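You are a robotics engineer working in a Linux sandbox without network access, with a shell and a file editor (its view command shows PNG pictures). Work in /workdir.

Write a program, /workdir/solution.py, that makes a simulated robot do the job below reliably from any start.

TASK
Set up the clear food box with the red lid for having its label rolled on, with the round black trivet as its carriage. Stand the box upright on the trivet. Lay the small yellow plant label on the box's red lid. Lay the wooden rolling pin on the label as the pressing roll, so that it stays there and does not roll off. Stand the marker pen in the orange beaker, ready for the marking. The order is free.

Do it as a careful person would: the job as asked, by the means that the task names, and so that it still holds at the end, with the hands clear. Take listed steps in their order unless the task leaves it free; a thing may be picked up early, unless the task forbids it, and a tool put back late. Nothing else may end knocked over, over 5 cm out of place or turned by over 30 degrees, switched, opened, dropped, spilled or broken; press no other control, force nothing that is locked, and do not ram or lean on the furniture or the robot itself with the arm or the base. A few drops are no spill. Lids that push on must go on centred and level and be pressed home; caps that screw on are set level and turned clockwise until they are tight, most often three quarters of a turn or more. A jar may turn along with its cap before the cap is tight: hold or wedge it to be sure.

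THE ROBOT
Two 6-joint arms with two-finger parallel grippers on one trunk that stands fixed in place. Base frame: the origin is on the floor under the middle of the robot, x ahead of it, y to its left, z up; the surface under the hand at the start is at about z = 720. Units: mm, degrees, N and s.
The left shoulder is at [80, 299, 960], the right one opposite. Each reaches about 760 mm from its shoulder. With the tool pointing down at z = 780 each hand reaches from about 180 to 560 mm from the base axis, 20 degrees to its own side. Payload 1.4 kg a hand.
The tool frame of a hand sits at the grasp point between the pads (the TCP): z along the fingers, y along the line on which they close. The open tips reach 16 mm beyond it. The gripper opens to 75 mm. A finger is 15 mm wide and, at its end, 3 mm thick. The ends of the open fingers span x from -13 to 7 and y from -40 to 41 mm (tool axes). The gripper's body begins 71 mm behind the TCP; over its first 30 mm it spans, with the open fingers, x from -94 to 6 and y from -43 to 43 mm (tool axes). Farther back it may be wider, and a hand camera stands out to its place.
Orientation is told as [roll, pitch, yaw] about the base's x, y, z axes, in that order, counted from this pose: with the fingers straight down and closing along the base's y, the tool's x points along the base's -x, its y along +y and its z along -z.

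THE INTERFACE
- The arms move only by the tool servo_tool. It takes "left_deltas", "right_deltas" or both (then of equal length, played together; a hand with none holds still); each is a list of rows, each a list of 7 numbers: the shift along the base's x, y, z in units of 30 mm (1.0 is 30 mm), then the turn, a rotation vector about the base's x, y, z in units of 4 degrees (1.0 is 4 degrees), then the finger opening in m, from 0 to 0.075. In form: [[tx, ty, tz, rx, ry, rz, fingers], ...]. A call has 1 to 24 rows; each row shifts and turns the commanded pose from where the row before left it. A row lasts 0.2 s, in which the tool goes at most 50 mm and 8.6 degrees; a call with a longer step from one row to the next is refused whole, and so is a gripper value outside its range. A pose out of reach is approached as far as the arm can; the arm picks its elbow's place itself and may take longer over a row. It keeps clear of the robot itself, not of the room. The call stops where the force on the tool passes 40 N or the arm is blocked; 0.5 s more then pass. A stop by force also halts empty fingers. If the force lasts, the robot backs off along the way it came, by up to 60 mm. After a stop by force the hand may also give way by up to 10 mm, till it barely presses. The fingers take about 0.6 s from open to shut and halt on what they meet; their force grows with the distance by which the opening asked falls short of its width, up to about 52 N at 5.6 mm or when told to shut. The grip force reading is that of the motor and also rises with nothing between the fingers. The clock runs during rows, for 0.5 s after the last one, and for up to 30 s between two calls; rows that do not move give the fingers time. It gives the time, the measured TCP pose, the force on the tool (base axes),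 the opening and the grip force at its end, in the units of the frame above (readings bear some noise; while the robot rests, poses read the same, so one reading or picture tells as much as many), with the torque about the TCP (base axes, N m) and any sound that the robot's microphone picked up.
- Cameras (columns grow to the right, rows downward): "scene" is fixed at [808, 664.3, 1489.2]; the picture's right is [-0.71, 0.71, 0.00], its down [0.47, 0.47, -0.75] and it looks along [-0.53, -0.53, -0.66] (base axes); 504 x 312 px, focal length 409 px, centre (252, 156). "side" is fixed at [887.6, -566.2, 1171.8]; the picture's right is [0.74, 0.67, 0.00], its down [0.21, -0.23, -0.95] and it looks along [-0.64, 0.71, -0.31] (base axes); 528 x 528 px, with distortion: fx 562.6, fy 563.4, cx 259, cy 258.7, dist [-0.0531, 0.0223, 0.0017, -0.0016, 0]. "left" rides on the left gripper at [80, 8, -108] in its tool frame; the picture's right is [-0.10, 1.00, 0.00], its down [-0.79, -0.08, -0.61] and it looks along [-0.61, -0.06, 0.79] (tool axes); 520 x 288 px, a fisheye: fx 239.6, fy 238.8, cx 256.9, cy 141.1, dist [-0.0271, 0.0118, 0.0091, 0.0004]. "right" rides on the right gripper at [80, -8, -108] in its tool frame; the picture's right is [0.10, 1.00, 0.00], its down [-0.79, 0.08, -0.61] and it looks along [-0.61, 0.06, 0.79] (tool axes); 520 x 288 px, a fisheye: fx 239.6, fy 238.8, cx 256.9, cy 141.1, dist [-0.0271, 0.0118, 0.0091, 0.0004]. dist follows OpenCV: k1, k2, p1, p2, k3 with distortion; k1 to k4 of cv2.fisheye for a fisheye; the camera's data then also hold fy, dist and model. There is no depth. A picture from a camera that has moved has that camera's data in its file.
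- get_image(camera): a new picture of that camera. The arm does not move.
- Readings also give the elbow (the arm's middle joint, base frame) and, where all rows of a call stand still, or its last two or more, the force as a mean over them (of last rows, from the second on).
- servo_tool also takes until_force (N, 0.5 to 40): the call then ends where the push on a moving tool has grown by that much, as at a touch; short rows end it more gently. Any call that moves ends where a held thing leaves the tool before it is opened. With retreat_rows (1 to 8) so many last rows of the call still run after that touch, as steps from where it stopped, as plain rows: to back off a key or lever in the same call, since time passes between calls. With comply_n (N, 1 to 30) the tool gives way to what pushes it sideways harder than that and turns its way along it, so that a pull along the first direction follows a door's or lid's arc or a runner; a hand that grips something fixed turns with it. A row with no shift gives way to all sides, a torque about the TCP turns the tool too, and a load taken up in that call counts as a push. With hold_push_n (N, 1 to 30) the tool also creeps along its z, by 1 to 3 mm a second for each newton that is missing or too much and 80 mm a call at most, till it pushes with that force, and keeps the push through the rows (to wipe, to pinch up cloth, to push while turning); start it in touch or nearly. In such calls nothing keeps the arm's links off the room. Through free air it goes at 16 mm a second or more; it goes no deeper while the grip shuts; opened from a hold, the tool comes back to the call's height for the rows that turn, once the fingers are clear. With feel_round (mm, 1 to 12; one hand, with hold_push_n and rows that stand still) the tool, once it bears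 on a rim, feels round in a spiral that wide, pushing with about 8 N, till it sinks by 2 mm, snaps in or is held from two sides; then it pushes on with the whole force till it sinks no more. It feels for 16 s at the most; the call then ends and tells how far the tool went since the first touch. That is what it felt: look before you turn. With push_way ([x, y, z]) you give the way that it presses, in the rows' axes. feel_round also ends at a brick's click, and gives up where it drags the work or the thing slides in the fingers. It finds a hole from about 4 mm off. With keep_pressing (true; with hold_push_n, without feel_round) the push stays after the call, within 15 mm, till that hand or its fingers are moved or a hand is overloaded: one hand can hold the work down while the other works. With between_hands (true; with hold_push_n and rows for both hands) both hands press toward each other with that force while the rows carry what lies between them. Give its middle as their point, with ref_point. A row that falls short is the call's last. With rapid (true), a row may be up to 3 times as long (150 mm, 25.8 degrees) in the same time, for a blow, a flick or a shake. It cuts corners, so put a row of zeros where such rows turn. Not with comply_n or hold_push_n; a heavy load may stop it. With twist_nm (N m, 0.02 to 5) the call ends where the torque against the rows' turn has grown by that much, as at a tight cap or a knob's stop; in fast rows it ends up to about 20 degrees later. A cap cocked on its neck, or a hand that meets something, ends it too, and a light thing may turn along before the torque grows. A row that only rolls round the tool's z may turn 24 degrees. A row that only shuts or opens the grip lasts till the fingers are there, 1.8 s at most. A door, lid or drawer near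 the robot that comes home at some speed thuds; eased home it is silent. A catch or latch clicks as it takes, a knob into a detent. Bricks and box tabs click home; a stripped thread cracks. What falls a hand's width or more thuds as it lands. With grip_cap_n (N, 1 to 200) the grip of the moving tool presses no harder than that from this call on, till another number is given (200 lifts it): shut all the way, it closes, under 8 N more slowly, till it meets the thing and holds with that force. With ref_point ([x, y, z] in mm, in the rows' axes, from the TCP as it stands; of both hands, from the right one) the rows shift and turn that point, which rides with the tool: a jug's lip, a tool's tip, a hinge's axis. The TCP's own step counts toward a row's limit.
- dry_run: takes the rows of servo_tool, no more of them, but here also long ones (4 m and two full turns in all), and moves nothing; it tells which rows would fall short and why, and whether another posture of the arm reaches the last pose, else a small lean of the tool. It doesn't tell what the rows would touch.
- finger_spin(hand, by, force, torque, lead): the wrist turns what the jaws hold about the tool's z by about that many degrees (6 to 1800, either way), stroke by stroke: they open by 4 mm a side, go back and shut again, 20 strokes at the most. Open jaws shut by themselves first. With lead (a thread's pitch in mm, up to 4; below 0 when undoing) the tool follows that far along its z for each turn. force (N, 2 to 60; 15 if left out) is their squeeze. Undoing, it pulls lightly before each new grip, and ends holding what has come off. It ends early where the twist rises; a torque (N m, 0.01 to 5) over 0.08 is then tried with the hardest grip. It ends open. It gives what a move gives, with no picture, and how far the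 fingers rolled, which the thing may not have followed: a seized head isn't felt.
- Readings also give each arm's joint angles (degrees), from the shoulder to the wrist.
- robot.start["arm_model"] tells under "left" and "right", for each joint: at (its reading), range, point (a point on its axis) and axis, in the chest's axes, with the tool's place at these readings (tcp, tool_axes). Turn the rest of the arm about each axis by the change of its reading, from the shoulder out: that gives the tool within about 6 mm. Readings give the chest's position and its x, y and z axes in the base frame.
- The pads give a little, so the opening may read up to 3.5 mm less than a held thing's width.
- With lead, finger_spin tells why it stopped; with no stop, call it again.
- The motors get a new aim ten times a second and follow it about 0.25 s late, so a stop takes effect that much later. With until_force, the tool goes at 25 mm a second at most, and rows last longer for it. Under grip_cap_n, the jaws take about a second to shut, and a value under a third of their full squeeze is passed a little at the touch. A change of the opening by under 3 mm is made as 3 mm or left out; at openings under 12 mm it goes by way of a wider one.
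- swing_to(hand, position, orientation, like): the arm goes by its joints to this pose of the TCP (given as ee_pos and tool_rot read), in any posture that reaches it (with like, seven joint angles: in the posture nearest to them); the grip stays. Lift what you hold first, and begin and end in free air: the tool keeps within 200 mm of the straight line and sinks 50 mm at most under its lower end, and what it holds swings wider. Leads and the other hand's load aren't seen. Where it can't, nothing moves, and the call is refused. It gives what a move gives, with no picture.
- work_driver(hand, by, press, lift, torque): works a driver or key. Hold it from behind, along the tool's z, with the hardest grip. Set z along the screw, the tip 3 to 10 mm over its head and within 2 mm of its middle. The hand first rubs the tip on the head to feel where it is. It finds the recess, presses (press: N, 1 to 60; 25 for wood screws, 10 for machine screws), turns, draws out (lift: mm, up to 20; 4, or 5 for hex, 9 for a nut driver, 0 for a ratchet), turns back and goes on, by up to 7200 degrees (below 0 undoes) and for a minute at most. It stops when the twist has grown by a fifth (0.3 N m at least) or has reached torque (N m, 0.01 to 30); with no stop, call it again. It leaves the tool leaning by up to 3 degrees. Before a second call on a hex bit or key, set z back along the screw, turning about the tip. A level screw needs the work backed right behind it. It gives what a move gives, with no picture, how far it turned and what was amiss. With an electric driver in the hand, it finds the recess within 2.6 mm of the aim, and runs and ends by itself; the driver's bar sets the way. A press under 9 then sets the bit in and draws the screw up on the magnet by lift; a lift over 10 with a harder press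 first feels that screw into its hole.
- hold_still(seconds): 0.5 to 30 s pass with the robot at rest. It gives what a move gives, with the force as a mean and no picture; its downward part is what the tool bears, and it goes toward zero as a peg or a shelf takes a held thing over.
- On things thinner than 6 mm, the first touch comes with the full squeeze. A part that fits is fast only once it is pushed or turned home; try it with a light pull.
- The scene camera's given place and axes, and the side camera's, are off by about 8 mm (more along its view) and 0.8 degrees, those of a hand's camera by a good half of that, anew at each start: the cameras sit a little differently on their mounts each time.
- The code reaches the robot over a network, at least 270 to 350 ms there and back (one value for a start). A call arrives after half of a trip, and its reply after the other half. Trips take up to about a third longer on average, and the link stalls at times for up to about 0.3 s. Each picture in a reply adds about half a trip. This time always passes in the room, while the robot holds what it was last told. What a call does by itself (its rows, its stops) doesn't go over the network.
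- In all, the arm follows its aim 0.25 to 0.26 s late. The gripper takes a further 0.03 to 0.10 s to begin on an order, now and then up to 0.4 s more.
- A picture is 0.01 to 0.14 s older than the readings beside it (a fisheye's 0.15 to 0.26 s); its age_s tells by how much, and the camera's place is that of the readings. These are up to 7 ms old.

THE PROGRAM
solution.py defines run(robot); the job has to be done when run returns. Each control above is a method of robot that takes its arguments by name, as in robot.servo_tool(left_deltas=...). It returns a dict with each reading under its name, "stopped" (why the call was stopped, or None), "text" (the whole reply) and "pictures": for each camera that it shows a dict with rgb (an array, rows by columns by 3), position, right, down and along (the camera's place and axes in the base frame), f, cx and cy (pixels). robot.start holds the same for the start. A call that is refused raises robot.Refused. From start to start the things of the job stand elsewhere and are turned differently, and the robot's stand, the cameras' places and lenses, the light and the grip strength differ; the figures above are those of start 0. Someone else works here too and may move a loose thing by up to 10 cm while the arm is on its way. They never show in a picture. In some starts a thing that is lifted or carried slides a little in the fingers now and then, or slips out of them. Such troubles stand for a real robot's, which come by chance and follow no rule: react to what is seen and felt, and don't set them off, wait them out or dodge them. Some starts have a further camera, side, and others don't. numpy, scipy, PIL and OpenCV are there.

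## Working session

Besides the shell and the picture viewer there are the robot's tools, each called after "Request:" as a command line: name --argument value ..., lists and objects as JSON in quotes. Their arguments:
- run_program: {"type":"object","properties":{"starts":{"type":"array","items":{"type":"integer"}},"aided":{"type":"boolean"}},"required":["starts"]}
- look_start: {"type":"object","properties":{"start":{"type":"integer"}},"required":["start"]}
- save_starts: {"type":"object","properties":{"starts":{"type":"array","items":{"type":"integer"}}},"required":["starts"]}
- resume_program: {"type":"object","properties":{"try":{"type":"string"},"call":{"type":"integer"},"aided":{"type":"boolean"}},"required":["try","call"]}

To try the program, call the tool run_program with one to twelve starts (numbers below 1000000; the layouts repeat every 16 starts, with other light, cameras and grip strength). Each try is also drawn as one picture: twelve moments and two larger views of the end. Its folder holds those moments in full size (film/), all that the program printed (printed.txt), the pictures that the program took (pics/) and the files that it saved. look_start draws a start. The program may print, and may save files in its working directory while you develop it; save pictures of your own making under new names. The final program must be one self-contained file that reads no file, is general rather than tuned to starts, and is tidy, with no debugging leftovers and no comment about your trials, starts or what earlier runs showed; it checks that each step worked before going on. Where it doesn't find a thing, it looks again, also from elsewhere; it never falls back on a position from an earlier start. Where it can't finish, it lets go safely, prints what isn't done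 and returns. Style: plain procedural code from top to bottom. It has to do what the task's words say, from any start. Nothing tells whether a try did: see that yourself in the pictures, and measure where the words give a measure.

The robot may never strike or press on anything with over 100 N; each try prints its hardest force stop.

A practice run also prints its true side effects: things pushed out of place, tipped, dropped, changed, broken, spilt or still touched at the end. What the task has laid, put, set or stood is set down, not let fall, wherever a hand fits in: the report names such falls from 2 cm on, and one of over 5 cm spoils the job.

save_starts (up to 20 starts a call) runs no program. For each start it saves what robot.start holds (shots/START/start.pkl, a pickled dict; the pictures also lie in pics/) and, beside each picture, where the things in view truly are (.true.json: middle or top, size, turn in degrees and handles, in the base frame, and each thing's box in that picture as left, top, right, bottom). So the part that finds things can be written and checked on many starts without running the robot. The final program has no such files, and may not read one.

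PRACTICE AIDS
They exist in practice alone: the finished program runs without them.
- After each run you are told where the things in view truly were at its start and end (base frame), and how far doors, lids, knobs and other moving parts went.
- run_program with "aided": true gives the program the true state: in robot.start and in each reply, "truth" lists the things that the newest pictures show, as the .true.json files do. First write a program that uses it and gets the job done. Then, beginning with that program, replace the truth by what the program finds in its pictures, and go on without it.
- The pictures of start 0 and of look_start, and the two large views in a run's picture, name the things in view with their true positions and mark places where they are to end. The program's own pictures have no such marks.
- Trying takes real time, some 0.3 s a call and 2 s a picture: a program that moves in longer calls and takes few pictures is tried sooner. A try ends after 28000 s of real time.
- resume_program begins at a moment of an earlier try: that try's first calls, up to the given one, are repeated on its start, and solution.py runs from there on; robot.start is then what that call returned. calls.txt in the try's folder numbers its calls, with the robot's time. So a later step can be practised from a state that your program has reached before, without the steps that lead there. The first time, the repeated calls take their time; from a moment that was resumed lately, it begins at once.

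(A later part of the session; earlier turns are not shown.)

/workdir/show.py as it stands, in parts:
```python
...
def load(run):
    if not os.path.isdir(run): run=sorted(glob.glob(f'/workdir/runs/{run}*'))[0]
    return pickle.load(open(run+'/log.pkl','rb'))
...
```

Request:
run_program --starts '[0]' --aided true

```text
start 0: the program ran to its end; ended at 212 s after 130 calls; force stops 0; side effects: none; picture: runs/019_start0/film.png
truly, at the start (base frame, mm): food box middle [440.0, -119.0, 750.0], turned -90.0 degrees; trivet middle [450.0, 61.0, 729.0], turned -90.0 degrees; plant label middle [550.0, 221.0, 813.0], turned -90.0 degrees; lid middle [440.0, -119.0, 779.0], turned -90.0 degrees; rolling pin middle [282.0, 130.0, 748.0], turned 93.0 degrees; marker pen middle [425.0, 305.0, 729.0], turned 90.0 degrees; orange beaker middle [422.0, 479.0, 778.0], turned -23.0 degrees; measuring jug middle [650.0, -279.0, 792.0], turned -110.0 degrees; hand scoop middle [665.0, -114.0, 741.0], turned -4.0 degrees; tumbler middle [550.0, 221.0, 766.0], turned -90.0 degrees; kitchen scale tare button middle [664.0, 16.0, 739.0], slid to -0.0 (shut 0.0, open 2.0)
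truly, at the end (base frame, mm): food box middle [440.0, -119.0, 750.0], turned -90.0 degrees; trivet middle [450.0, 61.0, 729.0], turned -90.0 degrees; plant label middle [550.0, 221.0, 813.0], turned -90.0 degrees; lid middle [440.0, -119.0, 779.0], turned -90.0 degrees; rolling pin middle [282.0, 130.0, 748.0], turned 93.0 degrees; marker pen middle [425.0, 305.0, 729.0], turned 90.0 degrees; orange beaker middle [422.0, 479.0, 778.0], turned -23.0 degrees; hand scoop middle [665.0, -114.0, 741.0], turned -4.0 degrees; measuring jug middle [650.0, -279.0, 792.0], turned -110.0 degrees; kitchen scale tare button middle [664.0, 16.0, 739.0], slid to -0.0 (shut 0.0, open 2.0); tumbler middle [550.0, 221.0, 766.0], turned -90.0 degrees; kitchen scale middle [750.0, 71.0, 729.0], turned -90.0 degrees; blue canister cap middle [759.0, 397.0, 907.0], turned -87.0 degrees
truly, parts that move: kitchen scale tare button slides from 0 (shut) to 2 (open) mm: -0 at the start, -0 to -0 on the way, -0 at the end
```

```bash
cd /workdir; grep -v "look\|glide<\|check" runs/019_start0/dev.txt | cut -c1-140 | paste -sd' ' | sed 's/force/\nforce/g; s/---/\n---/g' | cut -c1-170; grep -B1 text runs/019_start0/dev.txt | cut -c1-100
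```

```text
--- along 0 #9 t=28 travel  20 r [ 447.4 -121.5  852. ] F[-4.1 -3.7 -0.1] gap 0.0 g35   #16 t=36 glide  12 r [ 439.8 -115.4  808.1] F[ 1.2 -0.9  1.2] gap 0.0 g36   #26 t=
force 3 #27 t=50 exert  8 r [ 441.2 -112.5  800.6] F[2.8 1.3 3.3] gap 0.0 g36   
force 6 #28 t=52 exert  8 r [ 441.  -112.6  799.8] F[0.2 0.8 7.7] gap 0.0 g35   
force 9 #29 t=55 exert  8 r [ 440.7 -112.5  799.4] F[ 3.1  1.5 10.3] gap 0.0 g36   
force 12 #30 t=58 exert  8 r [ 440.6 -112.6  799.1] F[ 1.  -0.2 12.1] gap 0.0 g36   
force 0 #31 t=60 exert  8 r [ 441.6 -112.5  800.9] F[ 0.1 -0.2  2.8] gap 0.0 g36   #32 t=62 glide  8 r [ 438.5 -116.   838.3] F[-0.2  0.4 -1.3] gap 0.0 g35   
--- along -78 #33 t=64 travel  5 r [ 442.2 -191.2  844.5] F[5.3 1.9 0. ] gap 0.0 g35   #40 t=72 glide  10 r [ 441.4 -196.3  813.2] F[-0.1  0.4  1.9] gap 0.0 g35   #50 t=8
force 2 #51 t=87 exert  8 r [ 444.1 -193.4  803.6] F[ 1.4 -0.7  3.7] gap 0.0 g35   
force 4 #52 t=89 exert  8 r [ 444.2 -193.5  802.9] F[ 2.9 -0.1  6.3] gap 0.0 g36   
force 6 #53 t=92 exert  8 r [ 444.  -193.6  802.5] F[ 0.6 -0.4  7.7] gap 0.0 g35   
force 8 #54 t=94 exert  8 r [ 443.6 -193.9  802.4] F[-0.5 -0.3  9.7] gap 0.0 g35   
force 10 #55 t=97 exert  8 r [ 443.4 -194.3  802.1] F[ 1.  -0.3 12.4] gap 0.0 g35   
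force 12 #56 t=99 exert  8 r [ 443.3 -195.6  801.3] F[ 2.3  0.5 13.8] gap 0.0 g35   
force 0 #57 t=102 exert  8 r [ 444.3 -194.3  803.6] F[-0.3  0.1  2.9] gap 0.0 g35   #58 t=104 glide  8 r [ 439.5 -194.7  839.6] F[ 0.6  0.7 -1.5] gap 0.0 g35   
--- along 0 #59 t=106 travel  5 r [ 440.2 -115.7  841.5] F[-3.8 -2.9 -0.5] gap 0.0 g35   #66 t=114 glide  10 r [ 439.7 -116.7  807.1] F[-0.5 -0.6  1.7] gap 0.0 g35   #76 
force 2 #77 t=128 exert  8 r [ 440.7 -113.3  800.4] F[-0.7 -0.6  3.1] gap 0.0 g36   
force 4 #78 t=130 exert  8 r [ 440.4 -113.4  800.1] F[-1.1 -0.3  4.8] gap 0.0 g35   
force 6 #79 t=133 exert  8 r [ 440.3 -113.3  799.8] F[ 0.5 -0.2  6.8] gap 0.0 g35   
force 9 #80 t=135 exert  8 r [ 440.4 -114.1  799.3] F[ 0.8  0.7 10.3] gap 0.0 g36   
force 0 #81 t=138 exert  8 r [ 440.9 -113.5  801. ] F[5.5 3.3 0. ] gap 0.0 g36   #82 t=140 glide  7 r [ 440.5 -114.8  839.3] F[-2.6 -0.5 -2.2] gap 0.0 g35   
--- along -55 #83 t=142 travel  4 r [ 441.4 -168.1  842.2] F[ 4.6  2.  -0.5] gap 0.0 g36   #90 t=150 glide  10 r [ 441.3 -172.4  810.6] F[ 0.  -0.3  1.2] gap 0.0 g35   #1
force 3 #101 t=164 exert  8 r [ 441.1 -172.2  799.7] F[ 0.8 -0.4  5.8] gap 0.0 g36   
force 6 #102 t=166 exert  8 r [ 441.  -172.6  799.2] F[0.3 0.9 8.3] gap 0.0 g35   
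force 9 #103 t=169 exert  8 r [ 440.7 -172.6  798.8] F[ 1.1 -0.3 11.9] gap 0.0 g35   
force 12 #104 t=171 exert  8 r [ 440.5 -172.9  798.3] F[-2.1 -0.4 14.4] gap 0.0 g36   
force 0 #105 t=174 exert  8 r [ 441.4 -172.8  800. ] F[2.9 0.2 2.6] gap 0.0 g36   #106 t=176 glide  8 r [ 438.9 -172.1  837.5] F[ 0.4  1.1 -2.2] gap 0.0 g36   
--- along 0 #107 t=178 travel  4 r [ 440.4 -116.4  840.3] F[-4.7 -2.3  0.1] gap 0.0 g35   #114 t=186 glide  9 r [ 440.1 -116.6  809.1] F[ 0.4 -1.   1.2] gap 0.0 g35   #12
force 2 #125 t=200 exert  8 r [ 440.9 -115.3  800.3] F[-0.2 -1.2  4. ] gap 0.0 g35   
force 4 #126 t=202 exert  8 r [ 440.8 -115.4  800.1] F[2.9 1.5 6. ] gap 0.0 g36   
force 6 #127 t=205 exert  8 r [ 440.7 -115.6  799.7] F[-1.5 -0.7  7.5] gap 0.0 g35   
force 9 #128 t=207 exert  8 r [ 440.9 -115.9  799.2] F[ 0.9  1.2 11.4] gap 0.0 g36   
force 0 #129 t=210 exert  8 r [ 441.  -115.1  800.9] F[ 4.1 -0.2  2.2] gap 0.0 g35   #130 t=212 glide  8 r [ 440.  -115.5  838.8] F[-0.3  0.1 -2.4] gap 0.0 g35   cpu 31.0
```

```bash
cd /workdir; sed -n '355,361p' runs/018_start9/calls.txt | cut -c1-150; python3 - <<'E'
import pickle,numpy as np
np.set_printoptions(precision=2,suppress=True)
for r,n in (('018_start9',358),('018_start13',307),('018_start5',280),('018_start2',370)):
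    for m in pickle.load(open(f'runs/{r}/mov.pkl','rb')):
        if m['n']==n:
            h=[k for k in m['k'] if 'deltas' in k][0];print(r,h,np.array(m['k'][h])[:,:6].sum(0)*[30,30,30,4,4,4],m['r'][h[:-7]+'_ft_torque'],m['r'][h[:-7]+'_tool_rot'])
E
cat > solution.py <<'E'
import numpy as np
def run(robot):
    def go(tag,d,gap=0.0):
        r=robot.servo_tool(left_deltas=[[*(np.array(d[:3])/60),*(np.array(d[3:])/8),gap]]*2)
        print(tag,r['left_ee_pos'],r['left_tool_rot'],r['left_ft_force'],r['left_ft_torque'],[l for l in r['text'].split('\n') if 'heard' in l] or '')
    for k in range(9): go('down',[0,0,-2,0,0,0])
    for k in range(9): go('up',[0,0,2,0,0,0])
    for k in range(4): go('down',[0,0,-2,0,0,0])
    for k in range(4): go('x+',[3,0,0,0,0,0])
    for k in range(4): go('x-',[-3,0,0,0,0,0])
    for k in range(4): go('y+',[0,3,0,0,0,0])
    for k in range(4): go('y-',[0,-3,0,0,0,0])
E
```

```text
355 496.4 s get_image
356 500.2 s servo_tool
357 501.6 s servo_tool
358 504.0 s servo_tool
359 506.2 s servo_tool
360 508.4 s servo_tool
361 511.9 s servo_tool
018_start9 left_deltas [-11.69   4.16 -21.29   1.     3.79  -0.19] [-0.22, 0.15, -0.06] [22.5, -0.3, -91.5]
018_start13 right_deltas [-19.42  -8.34 -32.48  -2.28   5.92   0.2 ] [-0.2, 0.03, 0.0] [-28.9, -14.5, 91.0]
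018_start5 right_deltas [ -9.83  -0.8  -18.82  -0.13   3.24   0.1 ] [0.09, -0.08, -0.03] [-12.7, 1.0, 87.6]
018_start2 right_deltas [-11.07  -1.76 -22.03  -0.44   3.74   0.29] [-0.05, -0.03, -0.02] [-19.8, -2.0, 88.8]
```

Request:
resume_program --try "runs/018_start9" --call 357 --aided true

```text
start 9: the program ran to its end; ended at 549 s after 38 calls; force stops 0; side effects: rolling pin is still touched; picture: runs/020_start9/film.png
truly, at the start (base frame, mm): food box middle [440.0, -147.0, 750.0], turned -90.0 degrees; trivet middle [453.0, 48.0, 729.0], turned 1.0 degrees; plant label middle [550.0, 193.0, 813.0], turned -90.0 degrees; lid middle [440.0, -147.0, 779.0], turned -90.0 degrees; rolling pin middle [294.0, 59.0, 748.0], turned 89.0 degrees; marker pen middle [431.0, 263.0, 729.0], turned 82.0 degrees; orange beaker middle [457.0, 422.0, 778.0], turned 93.0 degrees; measuring jug middle [650.0, -307.0, 792.0], turned -110.0 degrees; hand scoop middle [665.0, -142.0, 741.0], turned -4.0 degrees; tumbler middle [550.0, 193.0, 766.0], turned -90.0 degrees; kitchen scale tare button middle [664.0, -12.0, 739.0], slid to -0.0 (shut 0.0, open 2.0)
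truly, at the end (base frame, mm): food box middle [459.0, 47.0, 768.0], turned -90.0 degrees; trivet middle [453.0, 48.0, 729.0], turned 1.0 degrees; plant label middle [458.0, 10.0, 806.0], turned -180.0 degrees; lid middle [459.0, 46.0, 797.0], turned -90.0 degrees; rolling pin middle [460.0, 26.0, 835.0], turned 90.0 degrees; marker pen middle [471.0, 436.0, 790.0], turned -136.0 degrees; orange beaker middle [457.0, 422.0, 778.0], turned 93.0 degrees; tumbler middle [550.0, 193.0, 766.0], turned -90.0 degrees; kitchen scale tare button middle [664.0, -12.0, 739.0], slid to -0.0 (shut 0.0, open 2.0); hand scoop middle [665.0, -142.0, 741.0], turned -4.0 degrees; kitchen scale middle [750.0, 43.0, 729.0], turned -90.0 degrees; measuring jug middle [650.0, -307.0, 792.0], turned -110.0 degrees; plastic canister middle [763.0, 292.0, 819.0], turned -87.0 degrees
truly, parts that move: kitchen scale tare button slides from 0 (shut) to 2 (open) mm: -0 at the start, -0 to -0 on the way, -0 at the end
 841.4] [23.3, -0.2, -91.7] [1.2, -1.9, 3.1] [-0.16, 0.22, -0.1] 
up [458.8, 11.9, 841.3] [23.4, -0.2, -91.7] [-0.6, 0.0, 1.8] [-0.12, 0.19, -0.04] 
up [458.8, 11.7, 841.5] [23.4, -0.3, -91.7] [0.5, -1.2, 0.5] [-0.14, 0.17, -0.06] 
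up [458.9, 11.7, 841.6] [23.4, -0.3, -91.7] [-1.3, 1.3, 1.0] [-0.1, 0.15, -0.09] 
up [459.0, 11.7, 841.7] [23.5, -0.3, -91.7] [-1.0, 1.9, -0.8] [-0.12, 0.08, -0.04] 
up [459.0, 11.8, 842.0] [23.5, -0.3, -91.7] [-3.6, 3.6, -2.9] [-0.19, -0.04, -0.05] 
up [459.1, 11.9, 842.0] [23.5, -0.3, -91.7] [-1.9, 2.7, -2.7] [-0.07, 0.02, -0.03] ['heard: snap']
up [459.0, 11.7, 842.0] [23.5, -0.3, -91.7] [-4.2, 4.4, -2.7] [-0.12, -0.04, -0.02] 
up [458.3, 11.8, 842.3] [23.3, -0.2, -91.7] [-3.6, 3.8, -4.6] [-0.05, -0.1, -0.01] 
up [456.8, 13.0, 842.6] [22.9, 0.2, -91.7] [-3.5, 5.1, -4.7] [-0.03, -0.07, -0.03] 
down [457.1, 13.4, 842.4] [22.9, 0.2, -91.7] [-0.8, 2.6, -2.4] [-0.01, 0.02, 0.01] 
down [457.2, 13.4, 842.4] [22.9, 0.2, -91.7] [-4.2, 3.2, -3.0] [-0.09, 0.0, -0.01] 
down [457.4, 13.6, 842.0] [22.9, 0.2, -91.6] [-2.2, 0.8, -1.9] [-0.03, 0.04, -0.06] 
down [457.3, 13.3, 842.0] [22.9, 0.2, -91.6] [-0.6, 0.1, -0.9] [-0.09, 0.09, -0.04] 
x+ [458.1, 13.4, 841.8] [22.9, 0.2, -91.6] [-5.3, 5.3, -1.5] [-0.07, 0.0, -0.03] 
x+ [460.1, 13.3, 841.6] [23.0, 0.1, -91.5] [-9.2, 6.5, -2.9] [-0.12, -0.01, 0.03] 
x+ [463.6, 12.5, 841.9] [23.2, 0.1, -91.4] [-6.4, 4.4, -2.0] [-0.13, -0.02, 0.01] 
x+ [466.5, 11.7, 841.9] [23.2, 0.1, -91.4] [-7.4, 4.4, -1.7] [-0.11, -0.05, 0.06] 
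x- [466.4, 11.5, 842.1] [23.2, 0.0, -91.4] [-0.7, -1.2, -0.7] [-0.08, 0.13, 0.0] 
x- [466.2, 10.8, 841.9] [23.4, -0.1, -91.5] [3.0, -3.7, -0.2] [-0.17, 0.16, -0.08] 
x- [465.1, 10.2, 842.0] [23.7, -0.3, -91.6] [1.9, -2.3, -0.1] [-0.1, 0.15, -0.04] 
x- [464.7, 10.0, 842.2] [24.1, -0.4, -91.6] [3.1, -4.1, -0.2] [0.0, 0.1, 0.02] 
y+ [465.1, 11.6, 842.6] [24.4, -0.4, -91.6] [6.1, -7.7, -1.3] [0.11, 0.13, 0.04] 
y+ [464.7, 13.2, 842.4] [24.6, -0.4, -91.7] [4.4, -5.4, -1.7] [0.14, 0.07, 0.05] 
y+ [463.9, 15.0, 842.1] [24.7, -0.4, -92.0] [3.8, -4.2, -2.0] [0.13, 0.04, -0.01] 
y+ [462.7, 17.1, 842.2] [24.8, -0.3, -92.1] [3.9, -5.0, -1.8] [0.05, 0.02, 0.02] 
y- [462.5, 17.0, 842.0] [24.7, -0.3, -92.1] [-0.1, -0.1, -3.3] [-0.01, -0.1, -0.03] 
y- [460.9, 17.7, 842.1] [24.4, -0.2, -91.6] [-3.9, 5.0, -2.8] [-0.06, -0.14, -0.05] 
y- [460.6, 16.9, 842.0] [24.0, 0.0, -91.6] [-4.2, 4.7, -1.6] [-0.08, -0.08, -0.02] 
y- [459.9, 15.5, 842.2] [23.7, 0.2, -91.5] [-4.9, 6.0, -2.3] [-0.08, -0.08, -0.03]
```

```bash
cd /workdir && wc -l src/*.py && cat build.py ed.py && cat src/a_head.py src/b_arm.py
```

```text
  198 src/a_head.py
   71 src/b_arm.py
   85 src/c_filter.py
  261 src/d_vision.py
  132 src/e_look.py
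  172 src/f_move.py
  314 src/g_steps.py
 1233 total
import glob,sys
core=''.join(open(f).read() for f in sorted(glob.glob('/workdir/src/*.py'))).rstrip()+'\n'
open('/workdir/core.py','w').write(core)
mode=sys.argv[1] if len(sys.argv)>1 else 'dev'
if mode=='final': text=core
else: text=core+'\n\n'+(open(mode).read() if mode!='dev' else '')+open('/workdir/dev.py').read()
open('/workdir/solution.py','w').write(text)
def edit(path,*pairs):
    path='/workdir/'+path;a=open(path).read()
    for x,y in pairs:
        assert a.count(x)==1,(a.count(x),x)
        a=a.replace(x,y)
    open(path,'w').write(a)
"""Stack box, label and rolling pin on the trivet, and stand the marker pen in the beaker.

Things are found by matching their outlines in the pictures.  One Kalman filter holds
their poses together with the errors of the cameras and of the arms' joint readings,
so every look also tells where the fingers truly are.  Units: mm, degrees, N.
"""
import copy
import functools
import itertools

import cv2
import numpy as np
from numpy.lib.stride_tricks import sliding_window_view
from scipy.spatial import ConvexHull
from scipy.spatial.transform import Rotation

HANDS = ("left", "right")
JOINTS = [0, 1, 3, 4, 5, 6]
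TABLE = 720.0
OPEN = 75.0
UP = np.array([0.0, 0.0, 1.0])
BASE = (np.zeros(3), np.eye(3))
FINGERS_DOWN = np.diag([-1.0, 1.0, -1.0])

# Everything that is learnt while the job runs.
world = {}


# ---------------------------------------------------------------- geometry

def unit(v):
    return v / (np.linalg.norm(v, axis=-1, keepdims=True) + 1e-9)


def turn(vector):
    return cv2.Rodrigues(np.radians(np.asarray(vector, float)))[0]


def turn_vector(axes):
    return Rotation.from_matrix(axes).as_rotvec(degrees=True)


def from_angles(roll, pitch, yaw):
    return turn([0, 0, yaw]) @ turn([0, pitch, 0]) @ turn([roll, 0, 0])


def to_angles(axes):
    return Rotation.from_matrix(axes).as_euler("xyz", degrees=True)


def squared(axes):
    left, _, right = np.linalg.svd(axes)
    return left @ right


def heading(v):
    return np.degrees(np.arctan2(v[1], v[0]))


def level(angle):
    return turn([0, 0, angle])[:, 0]


def combine(outer, inner):
    """A pose is (position, axes); this gives the pose of `inner`, told within `outer`."""
    return outer[0] + outer[1] @ inner[0], outer[1] @ inner[1]


def invert(pose):
    return -pose[1].T @ pose[0], pose[1].T


def carried(pose, points):
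    return points @ pose[1].T + pose[0]


def shifted(pose, shift):
    return pose[0] + shift, pose[1]


def backed(pose, distance):
    return shifted(pose, -distance * pose[1][:, 2])


def difference(start, end):
    return np.r_[end[0] - start[0], turn_vector(end[1] @ start[1].T)]


def distance(start, end):
    return np.linalg.norm(end[0] - start[0])


# ---------------------------------------------------------------- shapes of the things

def rounded(length, width, radius, z, x=0.0, steps=7):
    corners = []
    for k, (sx, sy) in enumerate(((1, 1), (-1, 1), (-1, -1), (1, -1))):
        a = (k + np.linspace(0, 1, steps)) * np.pi / 2
        corners.append(np.c_[x + sx * (length / 2 - radius) + radius * np.cos(a),
                             sy * (width / 2 - radius) + radius * np.sin(a), np.full(steps, z)])
    return np.vstack(corners)


def upright(*rings):
    return np.vstack([rounded(2 * r, 2 * r, r, z, steps=13) for z, r in rings])


def lying(*rings):
    return upright(*rings)[::2, [2, 0, 1]]


def block(xs, ys, zs):
    return np.array(list(itertools.product(xs, ys, zs)), float)


# Colours are told as (log brightness, greenness, warmth).  For each material: how it stands out
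# at its edge in these and in glare, the shades it takes from shadow to full light, and their leeway.
MATERIALS = {
    "red": ((0.3, -8, 0, 0), [(4.4, -0.3, 0.38), (5.3, -0.4, 0.48), (6.1, -0.29, 0.34), (6.5, -0.1, 0.12)],
            (0.13, 0.16)),
    "orange": ((0.5, -7, 4, 0), [(4.5, -0.24, 0.42), (5.3, -0.28, 0.55), (5.8, -0.17, 0.5), (6.15, -0.07, 0.38)],
               (0.17, 0.14)),
    "iron": ((-1, -3, -8, 0), [(4.2, -0.02, 0.13), (5.3, -0.02, 0.08), (6.1, -0.01, 0.06)], (0.07, 0.11)),
    "yellow": ((0.3, 10, 0.5, 3.5), [(5.1, 0.13, 0.38), (6.1, 0.13, 0.28), (6.5, 0.11, 0.16), (6.7, 0.04, 0.04)],
               (0.07, 0.11)),
    "wood": ((1.8, 4, 0.5, 1.5), [(4.8, -0.06, 0.36), (5.3, -0.05, 0.36), (6.4, 0.04, 0.17), (6.7, 0.02, 0.04)],
             (0.05, 0.1)),
    "white": ((0.4, -5, -8, 1), [(5.2, 0, 0.13), (6.1, 0.01, 0.08), (6.7, 0, 0.02)], (0.035, 0.09)),
    "black": ((-1.5, -3, -7, 0), [(4.0, -0.02, 0.14), (5.3, -0.01, 0.11), (6.1, 0, 0.05)], (0.07, 0.13)),
    "finger": ((-1.2, 0, -1, 0), [(3.8, 0, 0.1), (5.8, 0, 0.1)], (0.3, 0.4)),
}

# Convex parts (material, corners, number of edge samples) about the thing's middle, x along it.
# The box is known by its lid.
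PARTS = {
    "box": [("red", np.vstack([rounded(168, 97, 25, -7), rounded(168, 97, 25, 5),
                               rounded(160, 90, 21, 9)]), 64),
            ("red", block((83, 85), (-24, 24), (-17, 4)), 16),
            ("red", block((-85, -83), (-24, 24), (-17, 4)), 16)],
    "trivet": [("iron", upright((2, 90), (7, 90), (9, 87)), 64)],
    "beaker": [("orange", upright((-57, 34), (56, 43)), 56)],
    "label": [("yellow", np.vstack([rounded(37, 62, 5, z, 34) for z in (-0.5, 0.5)]), 32),
              ("yellow", np.vstack([rounded(80, 11, 3, z, -12.5) for z in (-0.5, 0.5)]), 32)],
    "pen": [("black", lying((19.5, 9), (64, 9), (66.5, 7)), 20), ("white", lying((-61, 8.5), (19.5, 8.5)), 24),
            ("black", lying((-67.5, 6), (-61, 6)), 5)],
    "pin": [("wood", lying((-130, 25), (-127, 27.5), (127, 27.5), (130, 25)), 48),
            ("wood", lying((130, 9), (175, 13), (203, 11), (210, 7)), 20),
            ("wood", lying((-130, 9), (-175, 13), (-203, 11), (-210, 7)), 20)],
}
HEIGHT = {"box": 59.5, "trivet": 9, "beaker": 57.5, "label": 1, "pen": 9, "pin": 27.5}
TOP = 9  # of the trivet and of the lid, over their middles
HEADINGS = {"box": range(0, 180, 6), "trivet": [0], "beaker": [0], "label": range(0, 360, 8),
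            "pen": range(0, 360, 6), "pin": range(0, 180, 2)}

# The outline of one finger as its camera sees it, in tool axes, y counted from its pad.
FINGER_EDGE = np.array([[-48, 2.5, -32], [-32, 1, -17], [-20, 0.4, -2], [-8, 0.4, 14], [4.7, 0.4, 16],
                        [4.7, 2.9, 16], [5, 4.7, 6], [5, 6.1, -4], [5, 10.2, -18], [5, 16.5, -32]])


def solid(corners):
    """A convex body as its corners and the planes of its faces."""
    hull = ConvexHull(corners)
    return corners[hull.vertices], np.unique(hull.equations.round(3), axis=0)


SOLIDS = {name: [solid(corners) for _, corners, _ in parts] for name, parts in PARTS.items()}
SOLIDS["box"].append(solid(np.vstack([rounded(160, 88, 21, -4), rounded(148, 76, 18, -59)])))
BEAKER_WALLS = [solid(np.vstack([block((29, 34), (-11, 11), (-57,)), block((40, 44), (-14, 14), (57,))])
                      @ turn([0, 0, angle])) for angle in range(0, 360, 36)]
LABEL_STAND = solid(upright((-93, 34), (-2, 40)))
ROBOT_STAND = solid(block((-100, 145), (-420, 420), (860, 925)))
TABLE_TOP = solid(block((200, 1200), (-1000, 1000), (TABLE - 40, TABLE)))


@functools.lru_cache(maxsize=None)
def hand_solids(gap):
    """The two fingers, their slides, the gripper's body, its camera and the wrist, in tool axes."""
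    finger = np.vstack([block((-7, 5), (0, 3), (16,)), block((-22, 5), (0, 6), (-4,)),
                        block((-72, 5), (0, 30), (-54,))]) + [0, gap / 2, 0]
    return [solid(corners) for corners in (
        finger, finger * [1, -1, 1], block((-90, 5), (-gap / 2 - 33, gap / 2 + 33), (-70, -54)),
        block((-94, 6), (-43, 43), (-100, -70)), block((0, 98), (-22, 22), (-128, -92)),
        block((-120, -10), (-35, 35), (-275, -100)))]


def separation(relative, first, second):
    """At least how far apart two solids are, the first having this pose within the second's axes."""
    return max((carried(pose, one[0]) @ other[1][:, :3].T + other[1][:, 3]).min(0).max()
               for pose, one, other in ((relative, first, second), (invert(relative), second, first)))


def screened(points, eye, pose, planes):
    """Which points a solid hides from the eye."""
    near, far = (carried(invert(pose), p) @ planes[:, :3].T + planes[:, 3] for p in (eye, points))
    crossing = near / (near - far + 1e-9)
    return np.where(far < near, crossing, 0).max(1) < np.minimum(np.where(far < near, 1, crossing).min(1), 1)


# ---------------------------------------------------------------- the arms' kinematics

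def read_arm_model(start, hand):
    model, chest = start["arm_model"][hand], np.array(start["chest position"])
    return {"at": np.array(model["at"])[JOINTS], "range": np.array(model["range"])[JOINTS],
            "point": np.array(model["point"])[JOINTS] + chest,
            "axis": unit(np.array(model["axis"])[JOINTS]),
            "tool": (np.array(model["tcp"]) + chest, squared(np.array(model["tool_axes"]).T))}


def chain(hand, joints):
    """The tool's pose at these joint angles, and a point and the direction of each axis."""
    arm = world["arm"][hand]
    link, points, axes = BASE, [], []
    for point, axis, angle in zip(arm["point"], arm["axis"], joints - arm["at"]):
        points.append(link[0] + link[1] @ point)
        axes.append(link[1] @ axis)
        swing = turn(axis * angle)
        link = combine(link, (point - swing @ point, swing))
    return combine(link, arm["tool"]), np.array(points), np.array(axes)


def forward(hand, joints):
    return chain(hand, joints)[0]


def bearing(hand, point):
    return heading(point - world["arm"][hand]["point"][0])


def inverse(hand, pose, joints=None):
    """Joint angles that put the tool at this pose, or None."""
    arm = world["arm"][hand]
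    if joints is None:
        joints = np.array([arm["axis"][0][2] * bearing(hand, pose[0]), 45, 65, 55, 90, 0.0])
    for _ in range(20):
        here, points, directions = chain(hand, joints)
        miss = difference(here, pose) * [1, 1, 1, 3, 3, 3]
        if np.linalg.norm(miss) < 0.05:
            return joints
        slopes = np.c_[np.radians(np.cross(directions, here[0] - points)), 3 * directions]
        step = np.linalg.solve(slopes @ slopes.T + 0.02 * np.eye(6), slopes @ miss)
        joints = np.clip(joints + step * min(1, 25 / np.abs(step).max()), *arm["range"].T)
    return None


def comfort(hand, joints):
    """1 or more with a well bent elbow and no joint near its limit, below 0 at the end of the arm's reach."""
    low, high = world["arm"][hand]["range"].T
    return min((min(*(joints - low), *(high - joints)) - 3) / 15, (joints[2] - 18) / 42)


def leaning(towards, lean, sideways=0.0):
    """Tool axes with the camera behind, the fingertips swung `lean` degrees `towards` a heading."""
    return turn([0, 0, towards]) @ turn([sideways, 0, 0]) @ turn([0, -lean, 0]) @ FINGERS_DOWN


def take_readings(reply):
    world["reply"] = reply
    world["read"] = {hand: (np.array(reply[hand + "_ee_pos"]),
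                            from_angles(*reply[hand + "_tool_rot"]) @ FINGERS_DOWN) for hand in HANDS}


def read_joints(hand):
    return np.array(world["reply"][hand + "_joint angles"])[JOINTS]


def read_gap(hand):
    return world["reply"][hand + "_finger_gap"]
```

```bash
cd /workdir && cat src/f_move.py
```

```text
# ---------------------------------------------------------------- moving

# For each joint: the torque (N mm) that bends it by a degree, and the degrees by which it trails its aim.
STIFFNESS = np.array([1400, 1400, 1400, 175, 175, 175])
FRICTION = np.array([0.19, 0.66, 0.52, 0.42, 0.35, 0.33])


def obstacles(skip=()):
    """Placed solids that a hand has to keep clear of."""
    things = [("table", BASE, TABLE_TOP), ("robot", BASE, ROBOT_STAND)]
    things += [(name, thing_pose(name), body) for name in world["axes"] if name not in world["held"]
               for body in (BEAKER_WALLS if name == "beaker" else SOLIDS[name])]
    if "label" in world["axes"]:
        things.append(("stand", world["taken_from"].get("label") or thing_pose("label"), LABEL_STAND))
    return [(pose, body, carried(pose, body[0])) for name, pose, body in things if name not in skip]


def clearance(pose, bodies, around):
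    """The least room between some solids at this pose and the obstacles, up to 40 mm."""
    room = 40
    for body in bodies:
        corners = carried(pose, body[0])
        for other_pose, other, others in around:
            if max(*(corners.min(0) - others.max(0)), *(others.min(0) - corners.max(0))) < room:
                room = min(room, separation(combine(invert(other_pose), pose), body, other))
    return room


def grip_of(name):
    """The pose of a held thing in the tool's axes."""
    return combine(invert(tool_pose(world["held"][name])), thing_pose(name))


def ease(hand, poses, gap, touched):
    """How easily a hand takes all these poses: 1 with room to spare, below 0 not at all.

    Its fingers alone may meet the `touched` things.
    """
    worth, bodies, around, untouched = 1, hand_solids(gap), obstacles(), obstacles(touched)
    for pose in poses:
        joints = inverse(hand, pose)
        if joints is None:
            return -9
        worth = min(worth, comfort(hand, joints), clearance(pose, bodies[:2], untouched) / 14,
                    (clearance(pose, bodies[2:], around) - 4) / 18)
    return worth


def aim(hand, joints, lead, force):
    """The pose to command so that the soft arm stands at these joints and exerts this force."""
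    pose, points, axes = chain(hand, joints)
    bend = np.cross(axes, pose[0] - points) @ force / STIFFNESS
    return forward(hand, joints - joint_error(hand) + lead + bend)


def play(paths, forces=None, **options):
    """Move the hands through these lists of joint angles, while their forces change to the given ones.

    False where the robot stopped on the way.
    """
    rows = {}
    for hand, path in paths.items():
        old, aims = world["force"][hand], []
        world["force"][hand] = forces[hand] if forces else old
        for before, joints, force in zip(path[:1] + path, path + path[-1:],
                                         np.linspace(old, world["force"][hand], len(path) + 1)):
            world["lead"][hand] = np.clip(world["lead"][hand] + 6 * (joints - before), -FRICTION, FRICTION)
            aims.append(aim(hand, joints, world["lead"][hand], force))
        steps = [difference(a, b) / [30, 30, 30, 4, 4, 4] for a, b in zip(aims, aims[1:])]
        rows[hand + "_deltas"] = [[*map(float, step), world["gap"][hand] / 1000] for step in steps]
    for first in range(0, len(steps), 24):
        chunk = {key: some[first:first + 24] for key, some in rows.items()}
        take_readings(world["robot"].servo_tool(**chunk, **options))
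        if world["reply"]["stopped"]:
            for hand in paths:
                world["lead"][hand], world["force"][hand] = np.zeros(6), np.zeros(3)
            return False
    for hand, path in paths.items():
        world["lead"][hand] = np.clip(world["lead"][hand] + path[-1] - true_joints(hand), -FRICTION, FRICTION)
    return True


def shares_of(change, step):
    """Fractions of a way, rising smoothly to 1 with at most `step` mm or a fifth as many degrees a row."""
    rows = int(np.ceil(1.5 * max(np.linalg.norm(change[:3]), 5 * np.linalg.norm(change[3:]), 1) / step))
    time = np.linspace(0, 1, rows + 1)[1:]
    return time * time * (3 - 2 * time)


def glide(goals, step=10):
    """Move the hands in straight lines to these poses."""
    changes = {hand: difference(tool_pose(hand), goal) for hand, goal in goals.items()}
    shares = max((shares_of(change, step) for change in changes.values()), key=len)
    paths = {hand: [true_joints(hand)] for hand in goals}
    for (hand, change), share in itertools.product(changes.items(), shares):
        place, axes = tool_pose(hand)
        joints = inverse(hand, (place + share * change[:3], turn(share * change[3:]) @ axes), paths[hand][-1])
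        if joints is None:
            return False
        paths[hand].append(joints)
    return play(paths)


def settle(goals):
    """Take out what the soft joints left of a move."""
    for _ in range(3):
        if max(distance(tool_pose(hand), goal) for hand, goal in goals.items()) < 1.5 or not glide(goals, 4):
            break


def exert(forces):
    return play({hand: [true_joints(hand)] * 8 for hand in forces}, forces)


def grip(hand, gap, **options):
    world["gap"][hand] = gap
    return play({hand: [true_joints(hand)] * 6}, **options)


def joint_path(hand, stations, step):
    """Joint angles, row by row, through these stations."""
    path = [stations[0]]
    for a, b in zip(stations, stations[1:]):
        poses = [forward(hand, a + share * (b - a)) for share in np.linspace(0, 1, 9)]
        change = 8 * np.abs([difference(*pair) for pair in zip(poses, poses[1:])]).max(0)
        path += [a + share * (b - a) for share in shares_of(change, step) if np.abs(b - a).max() > 0.1]
    return path


def travel(hand, goal, step=32):
    """Go to a pose by the joints, rising on the way as far as is needed to keep clear of things."""
    start, around = tool_pose(hand), obstacles()
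    load = {name: grip_of(name) for name, holder in world["held"].items() if holder == hand}
    first, last = true_joints(hand), inverse(hand, goal)
    if last is None:
        return False

    def room(pose):
        return min([clearance(pose, hand_solids(round(max(read_gap(hand), world["gap"][hand]))), around)]
                   + [clearance(combine(pose, within), SOLIDS[name], around) for name, within in load.items()])

    def raised(pose, z):
        """Joints for a pose lifted to height z, or drawn in as well where the arm would not reach it."""
        inward = -level(bearing(hand, pose[0]))
        rise = max(z - pose[0][2], 0)
        tries = (inverse(hand, shifted(pose, rise * (UP + share * inward))) for share in (0, 0.5, 1))
        return next((joints for joints in tries if joints is not None), None)

    wanted, routes = min(28, room(start) - 2, room(goal) - 2), []
    for z in min(start[0][2], goal[0][2]) + np.array([0, 30, 60, 100, 150, 210]):
        stations = [joints for joints in (first, raised(start, z), raised(goal, z), last) if joints is not None]
        path = joint_path(hand, stations, step)
        routes.append((min(room(forward(hand, joints)) for joints in path), path))
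        if routes[-1][0] >= wanted:
            break
    least, path = max(routes, key=lambda route: route[0])
    if least < min(wanted, 8):
        return False
    return play({hand: path})


def park(hand, x=340, y=340, towards=-35, lean=25):
    """Lift a hand out of the cameras' way, to where its own camera overlooks the table."""
    out = 1 if hand == "left" else -1
    goal = np.array([x, y * out, 990.0]), leaning(towards * out, lean)
    if distance(tool_pose(hand), goal) > 30 and not travel(hand, goal):
        glide({hand: shifted(tool_pose(hand), 40 * UP)})
        travel(hand, goal)
```

```bash
cd /workdir && cat src/g_steps.py
```

```text
# ---------------------------------------------------------------- carrying with one hand

SUPPORT = {"pen": "beaker", "box": "trivet", "label": "box", "pin": "box"}
WIDTH = {"pen": 17, "label": 11, "pin": 55.5}
OPENING = {"pen": 40, "label": 32, "pin": 74}
SQUEEZE = {"pen": 30, "label": 8, "pin": 60}
WEIGHT = {"pen": 0, "label": 0, "pin": 5}
RISE = {"pen": 140, "label": 60, "pin": 60}
# What the fingers may meet in taking or putting a thing.
TOUCHED = {"pen": ["pen", "table"], "label": ["label", "stand", "box"], "pin": ["pin", "table", "box", "label"]}
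# Below this ease it is better to lay a thing aside and take it in another grip.
FAIR = 0.55


def pinch(name, along, axes, floor):
    """A grip at a point along a thing, as deep as may be with the open fingertips not below `floor`."""
    depth = -min((corners @ axes[2]).min() for corners, _ in hand_solids(OPENING[name])[:2])
    return backed((np.array([along, 0.0, 0.0]), axes), max(depth + floor, 0) / -axes[2, 2])


def grips(name):
    """Poses of the tool, in a thing's own axes, in which it may be taken."""
    if name == "pen":
        styles = (50, -20), (50, -10), (50, 0), (0, 15), (0, 0), (-40, 15)
        return [pinch(name, along * level(end)[0], leaning(end, lean, sideways), -9)
                for sideways, (along, lean), end in itertools.product((0, -10, 10), styles, (0, 180))]
    if name == "label":
        return [pinch(name, 0, leaning(end, lean), -6) for lean in (30, 20, 40, 10, 0) for end in (0, 180)]
    return [pinch(name, 0, leaning(end, lean, sideways), -23)
            for sideways, lean, end in itertools.product((0, -10, 10, -20, 20), (15, 25, 0), (0, 180))]


def settings(name):
    """Poses, in the axes of its support, in which a thing may be let go; the best come first.

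    The label's head has to lie on the rim at one end of the lid: the pin, which lies along the lid
    from rim to rim, then bears on it and has no slope to roll down.
    """
    if name == "pen":
        slants = [(turn([0, 0, towards]) @ turn([0, end * (90 - tilt), 0]), towards)
                  for tilt, towards, end in itertools.product((10, 20), range(0, 360, 20), (1, -1))]
        return [((67.5 * abs(axes[2, 0]) - 41) * UP - 4 * level(towards), axes) for axes, towards in slants]
    if name == "label":
        return [(72 * level(end) - 34 * level(end + askew) + (11 + abs(roll) / 4) * UP,
                 from_angles(roll, 0, end + askew))
                for askew, roll, end in itertools.product((0, -10, 10, -20, 20), (0, -10, 10), (0, 180))]
    label = lying_on("label", "box")[0]
    return [(label * [0.7, 0.7, 0] + 42 * UP, from_angles(roll, 0, end))
            for roll, end in itertools.product((0, -10, 10, -20, 20), (0, 180))]


def lying_on(name, support):
    return combine(invert(thing_pose(support)), thing_pose(name))


def ease_of(hand, name, thing, hold, rise):
    """How easily a hand has a thing at this pose in this grip, lifts it, and draws back from it."""
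    tool = combine(thing, hold)
    return ease(hand, [tool, shifted(tool, rise * UP), backed(tool, 80)], OPENING[name], TOUCHED[name])


def best_setting(hand, name, hold):
    """How easily a thing is put on its support from this grip, and in what pose."""
    best, options = (-9, None), settings(name)
    for rank, setting in enumerate(options):
        if best[0] < 1 - 0.1 * rank / len(options):
            worth = ease_of(hand, name, combine(thing_pose(SUPPORT[name]), setting), hold, RISE[name])
            best = max(best, (worth - 0.1 * rank / len(options), setting), key=lambda option: option[0])
    return best


def best_grip(name):
    """The hand and grip with which a thing is most easily both taken and put."""
    rated = [(ease_of(hand, name, thing_pose(name), hold, 50), hand, hold)
             for hold, hand in itertools.product(grips(name), HANDS)]
    best = 0, None, None
    for worth, hand, hold in sorted(rated, key=lambda option: -option[0]):
        if min(worth, 0.9) > best[0]:
            putting = best_setting(hand, name, hold)[0]
            worth = min(worth, max(putting, FAIR) if name == "pen" else putting)
            best = max(best, (worth, hand, hold), key=lambda option: option[0])
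    return best[1:]


def better_rest(hand, name):
    """A free spot on the table for a held thing, from where it can be taken in a grip that suits its support."""
    home, around, held = world["taken_from"][name], obstacles(["table"]), invert(grip_of(name))
    suiting = [hold for hold in grips(name)[:6] if best_setting(hand, name, hold)[0] > FAIR + 0.1]
    best = FAIR, None
    for radius, way, angle in itertools.product((0, 40, 80), range(0, 360, 60), range(0, 360, 20)):
        rest = home[0] + radius * level(way), turn([0, 0, angle])
        if (radius or not way) and best[0] < 0.9 and clearance(rest, SOLIDS[name], around) > 15:
            worth = ease_of(hand, name, rest, held, 50)
            if worth > best[0]:
                worth = min(worth, max((ease_of(hand, name, rest, hold, 50) for hold in suiting), default=0))
                best = max(best, (worth, rest), key=lambda option: option[0])
    return best[1]


def holds(hand, name):
    """Whether the thing is between the fingers.  If it has slipped out it counts as lost."""
    if name in world["held"] and abs(read_gap(hand) - WIDTH[name]) > 4:
        set_thing(name, world["taken_from"][name])
        world["lost"].add(name)
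        exert({hand: np.zeros(3)})
    return name in world["held"]


def draw_back(hand, name):
    """Open the fingers, gently at first, and draw them straight back."""
    for gap in (WIDTH[name] + 4, OPENING[name]):
        if read_gap(hand) < gap - 2:
            grip(hand, gap)
    glide({hand: backed(tool_pose(hand), 60)}, 8)


def take(hand, name, hold):
    """Pick a thing up, and tell whether the hand now holds it."""
    def goal(back):
        return {hand: backed(combine(thing_pose(name), hold), back)}

    world["gap"][hand] = OPENING[name]
    if not (travel(hand, goal(90)[hand]) and confirm(name, hand) and glide(goal(35)) and confirm(name, hand)
            and glide(goal(7), 7) and confirm(name, hand) and glide(goal(0), 4)):
        return False
    settle(goal(0))
    grip(hand, 0, grip_cap_n=SQUEEZE[name])
    world["taken_from"][name], tool = thing_pose(name), tool_pose(hand)
    within = combine(invert(tool), thing_pose(name))[0] * [1, 0, 1], hold[1].T
    set_thing(name, combine(tool, within), [2, 0.5, 2, 1.5, 3, 1.5], hand)
    if holds(hand, name):
        exert({hand: WEIGHT[name] * UP})
        glide({hand: shifted(tool_pose(hand), 50 * UP)})
        check(look(hand), name)
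    return holds(hand, name)


def put(hand, name, setting, support=None):
    """Set a held thing down in a pose on a support or on the table.  False if it had to stop on the way."""
    def goal(rise):
        thing = combine(thing_pose(support), setting) if support else setting
        return {hand: combine(shifted(thing, rise * UP), invert(grip_of(name)))}

    def sure():
        return holds(hand, name) and confirm(support or name, hand) and (not support or supports_ready(name))

    rise = RISE[name] if support else 50
    if not (travel(hand, goal(rise)[hand], 22) and sure()):
        return False
    for height in (rise - 25, rise / 2, 10) if rise > 100 else (rise / 2, 10):
        if not (glide(goal(height), 8) and sure()):
            glide({hand: shifted(tool_pose(hand), (rise - height) * UP)})
            return False
    glide(goal(0), 4)
    settle(goal(0))
    if not holds(hand, name):
        return False
    if WEIGHT[name]:
        exert({hand: np.zeros(3)})
    place, axes = thing_pose(name)
    z = thing_pose(support)[0][2] + TOP + HEIGHT[name] if support else world["taken_from"][name][0][2]
    set_thing(name, (np.r_[place[:2], z], turn([0, 0, heading(axes[:, 0])])), [4, 4, 1, 0.5, 1.5, 4])
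    if support == "beaker":
        world["pen_let_go"] = True
        world["lost"].add(name)
        del world["axes"][name]
    return True


def carry(name):
    """One attempt to bring the pen, the label or the pin to its place.  It ends with an empty hand."""
    hand, hold = best_grip(name)
    if not hand:
        return
    if take(hand, name, hold):
        rest, support = None, SUPPORT[name]
        for _ in range(4):
            if not supports_ready(name):
                look_round([support])
            if not (holds(hand, name) and supports_ready(name)):
                break
            worth, setting = best_setting(hand, name, invert(grip_of(name)))
            rest = better_rest(hand, name) if name == "pen" and worth < FAIR else None
            if rest or worth < 0 or put(hand, name, setting, support):
                break
        for _ in range(2):
            if holds(hand, name):
                put(hand, name, shifted(rest or world["taken_from"][name], (2 + WEIGHT[name] / 2) * UP))
    if name not in world["held"]:
        draw_back(hand, name)


# ---------------------------------------------------------------- carrying the box between both hands

def lid_grips(hand):
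    """Poses, in the box's axes, in which shut fingers bear on this hand's end of the lid."""
    out = 1 if hand == "left" else -1
    end = 0 if out * thing_pose("box")[1][1, 0] > 0 else 180
    for towards, lean, sideways in ((90, 15, 24), (90, 30, 24), (30, 47, 0), (15, 47, 0)):
        axes = leaning(end + 180 + out * towards, lean, -out * sideways)
        yield 88.5 * level(end) - 7 * UP - axes @ [-9, 0, 10], axes


def carry_box():
    """One attempt to stand the box on the trivet.  It is too wide for one hand, so both press on its lid's ends."""
    def target(rise):
        return thing_pose("trivet")[0] + (TOP + HEIGHT["box"] + rise) * UP, home[1]

    def outward(hand):
        return thing_pose("box")[1][:, 0] * np.sign(hold[hand][0][0])

    def beside(out, back):
        return {hand: backed(shifted(combine(thing_pose("box"), hold[hand]), out * outward(hand)), back)
                for hand in HANDS}

    def rate(hand, hold):
        poses = [combine(box, hold) for box in (home, shifted(home, 35 * UP), target(20), target(0))]
        return ease(hand, poses + [backed(poses[0], 100), backed(poses[-1], 60)], 0, ["box"])

    def bring(box, step):
        return glide({hand: combine(box, hold[hand]) for hand in HANDS}, step)

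    home = thing_pose("box")
    hold = {hand: max(lid_grips(hand), key=functools.partial(rate, hand)) for hand in HANDS}
    world["gap"] = dict.fromkeys(HANDS, 0)
    if not (all(travel(hand, beside(10, 100)[hand]) for hand in HANDS) and confirm("box")):
        return
    if glide(beside(10, 35)) and confirm("box") and glide(beside(6, 3), 7) and confirm("box"):
        glide(beside(3, 0), 4)
        settle(beside(3, 0))
        glide(beside(0, 0), 4)
        exert({hand: 0.4 * UP - 4 * outward(hand) for hand in HANDS})
        loosen("box", [3, 3, 0, 0, 0, 2])
        if confirm("box"):
            rest = home = thing_pose("box")
            hold = {hand: combine(invert(home), tool_pose(hand)) for hand in HANDS}
            set_thing("box", home, GIVE["box"], "right")
            above = np.r_[home[0][:2], target(20)[0][2]], home[1]
            bring(above, 8)
            confirm("trivet")
            for _ in range(4):
                seen = "trivet" not in world["lost"]
                if not bring(target(20) if seen else above, 14):
                    break
                if confirm("trivet") and bring(target(8), 5) and confirm("trivet"):
                    rest = target(0)
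                    break
            if rest is home:
                bring(above, 14)
            bring(shifted(rest, -UP), 4)
            set_thing("box", (np.r_[thing_pose("box")[0][:2], rest[0][2]], home[1]), [4, 4, 0.5, 0.2, 0.2, 4])
        exert(dict.fromkeys(HANDS, np.zeros(3)))
        glide({hand: shifted(tool_pose(hand), 12 * outward(hand)) for hand in HANDS}, 5)
    glide({hand: backed(tool_pose(hand), 60) for hand in HANDS})


# ---------------------------------------------------------------- the job

STEPS = {"pen": "the marker pen does not stand in the beaker", "box": "the box does not stand on the trivet",
         "label": "the label does not lie on the lid", "pin": "the rolling pin does not lie on the label"}


def in_place(name):
    if name == "pen":
        return world["pen_let_go"]
    if {name, SUPPORT[name]} & world["lost"] or name in world["held"]:
        return False
    place, axes = lying_on(name, SUPPORT[name])
    if abs(place[2] - TOP - HEIGHT[name]) > 5:
        return False
    if name == "box":
        return np.linalg.norm(place[:2]) < 25
    return abs(place[0]) < 65 and abs(place[1]) < 32


def supports_ready(name):
    below = {"label": ["box"], "pin": ["box", "label"]}.get(name, [])
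    return SUPPORT[name] not in world["lost"] and all(map(in_place, below))


def look_round(names):
    """Check where these things are, from other viewpoints too while one of them is not found."""
    for viewpoint in ((), (380, 160, 0, 10), (380, 440, 10, 10), (260, 240, -10, 0)):
        for hand in HANDS:
            park(hand, *viewpoint)
        views, missing = look(), False
        for name in names:
            if name == "pen" and world["pen_let_go"] and "beaker" not in world["lost"]:
                world["pen_let_go"] = beaker_filled(views)
            if not (name == "pen" and world["pen_let_go"] or name == "label" and in_place("pin")):
                check(views, name)
                missing |= name in world["lost"]
        if not missing:
            break
    for hand in HANDS:
        park(hand)


def run(robot):
    begin(robot)
    tries = dict.fromkeys(STEPS, 0)
    while True:
        look_round(["trivet", "box", "beaker", "pin", "label", "pen"])
        undone = [name for name in STEPS if not in_place(name)]
        ready = [name for name in undone if tries[name] < 5 and name not in world["lost"] and supports_ready(name)]
        if not ready or world["held"]:
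            break
        name = ready[0]
        tries[name] += 1
        if name == "box":
            carry_box()
        else:
            carry(name)
    print("Not done: " + "; ".join(STEPS[name] for name in undone) if undone else "Done.")
```

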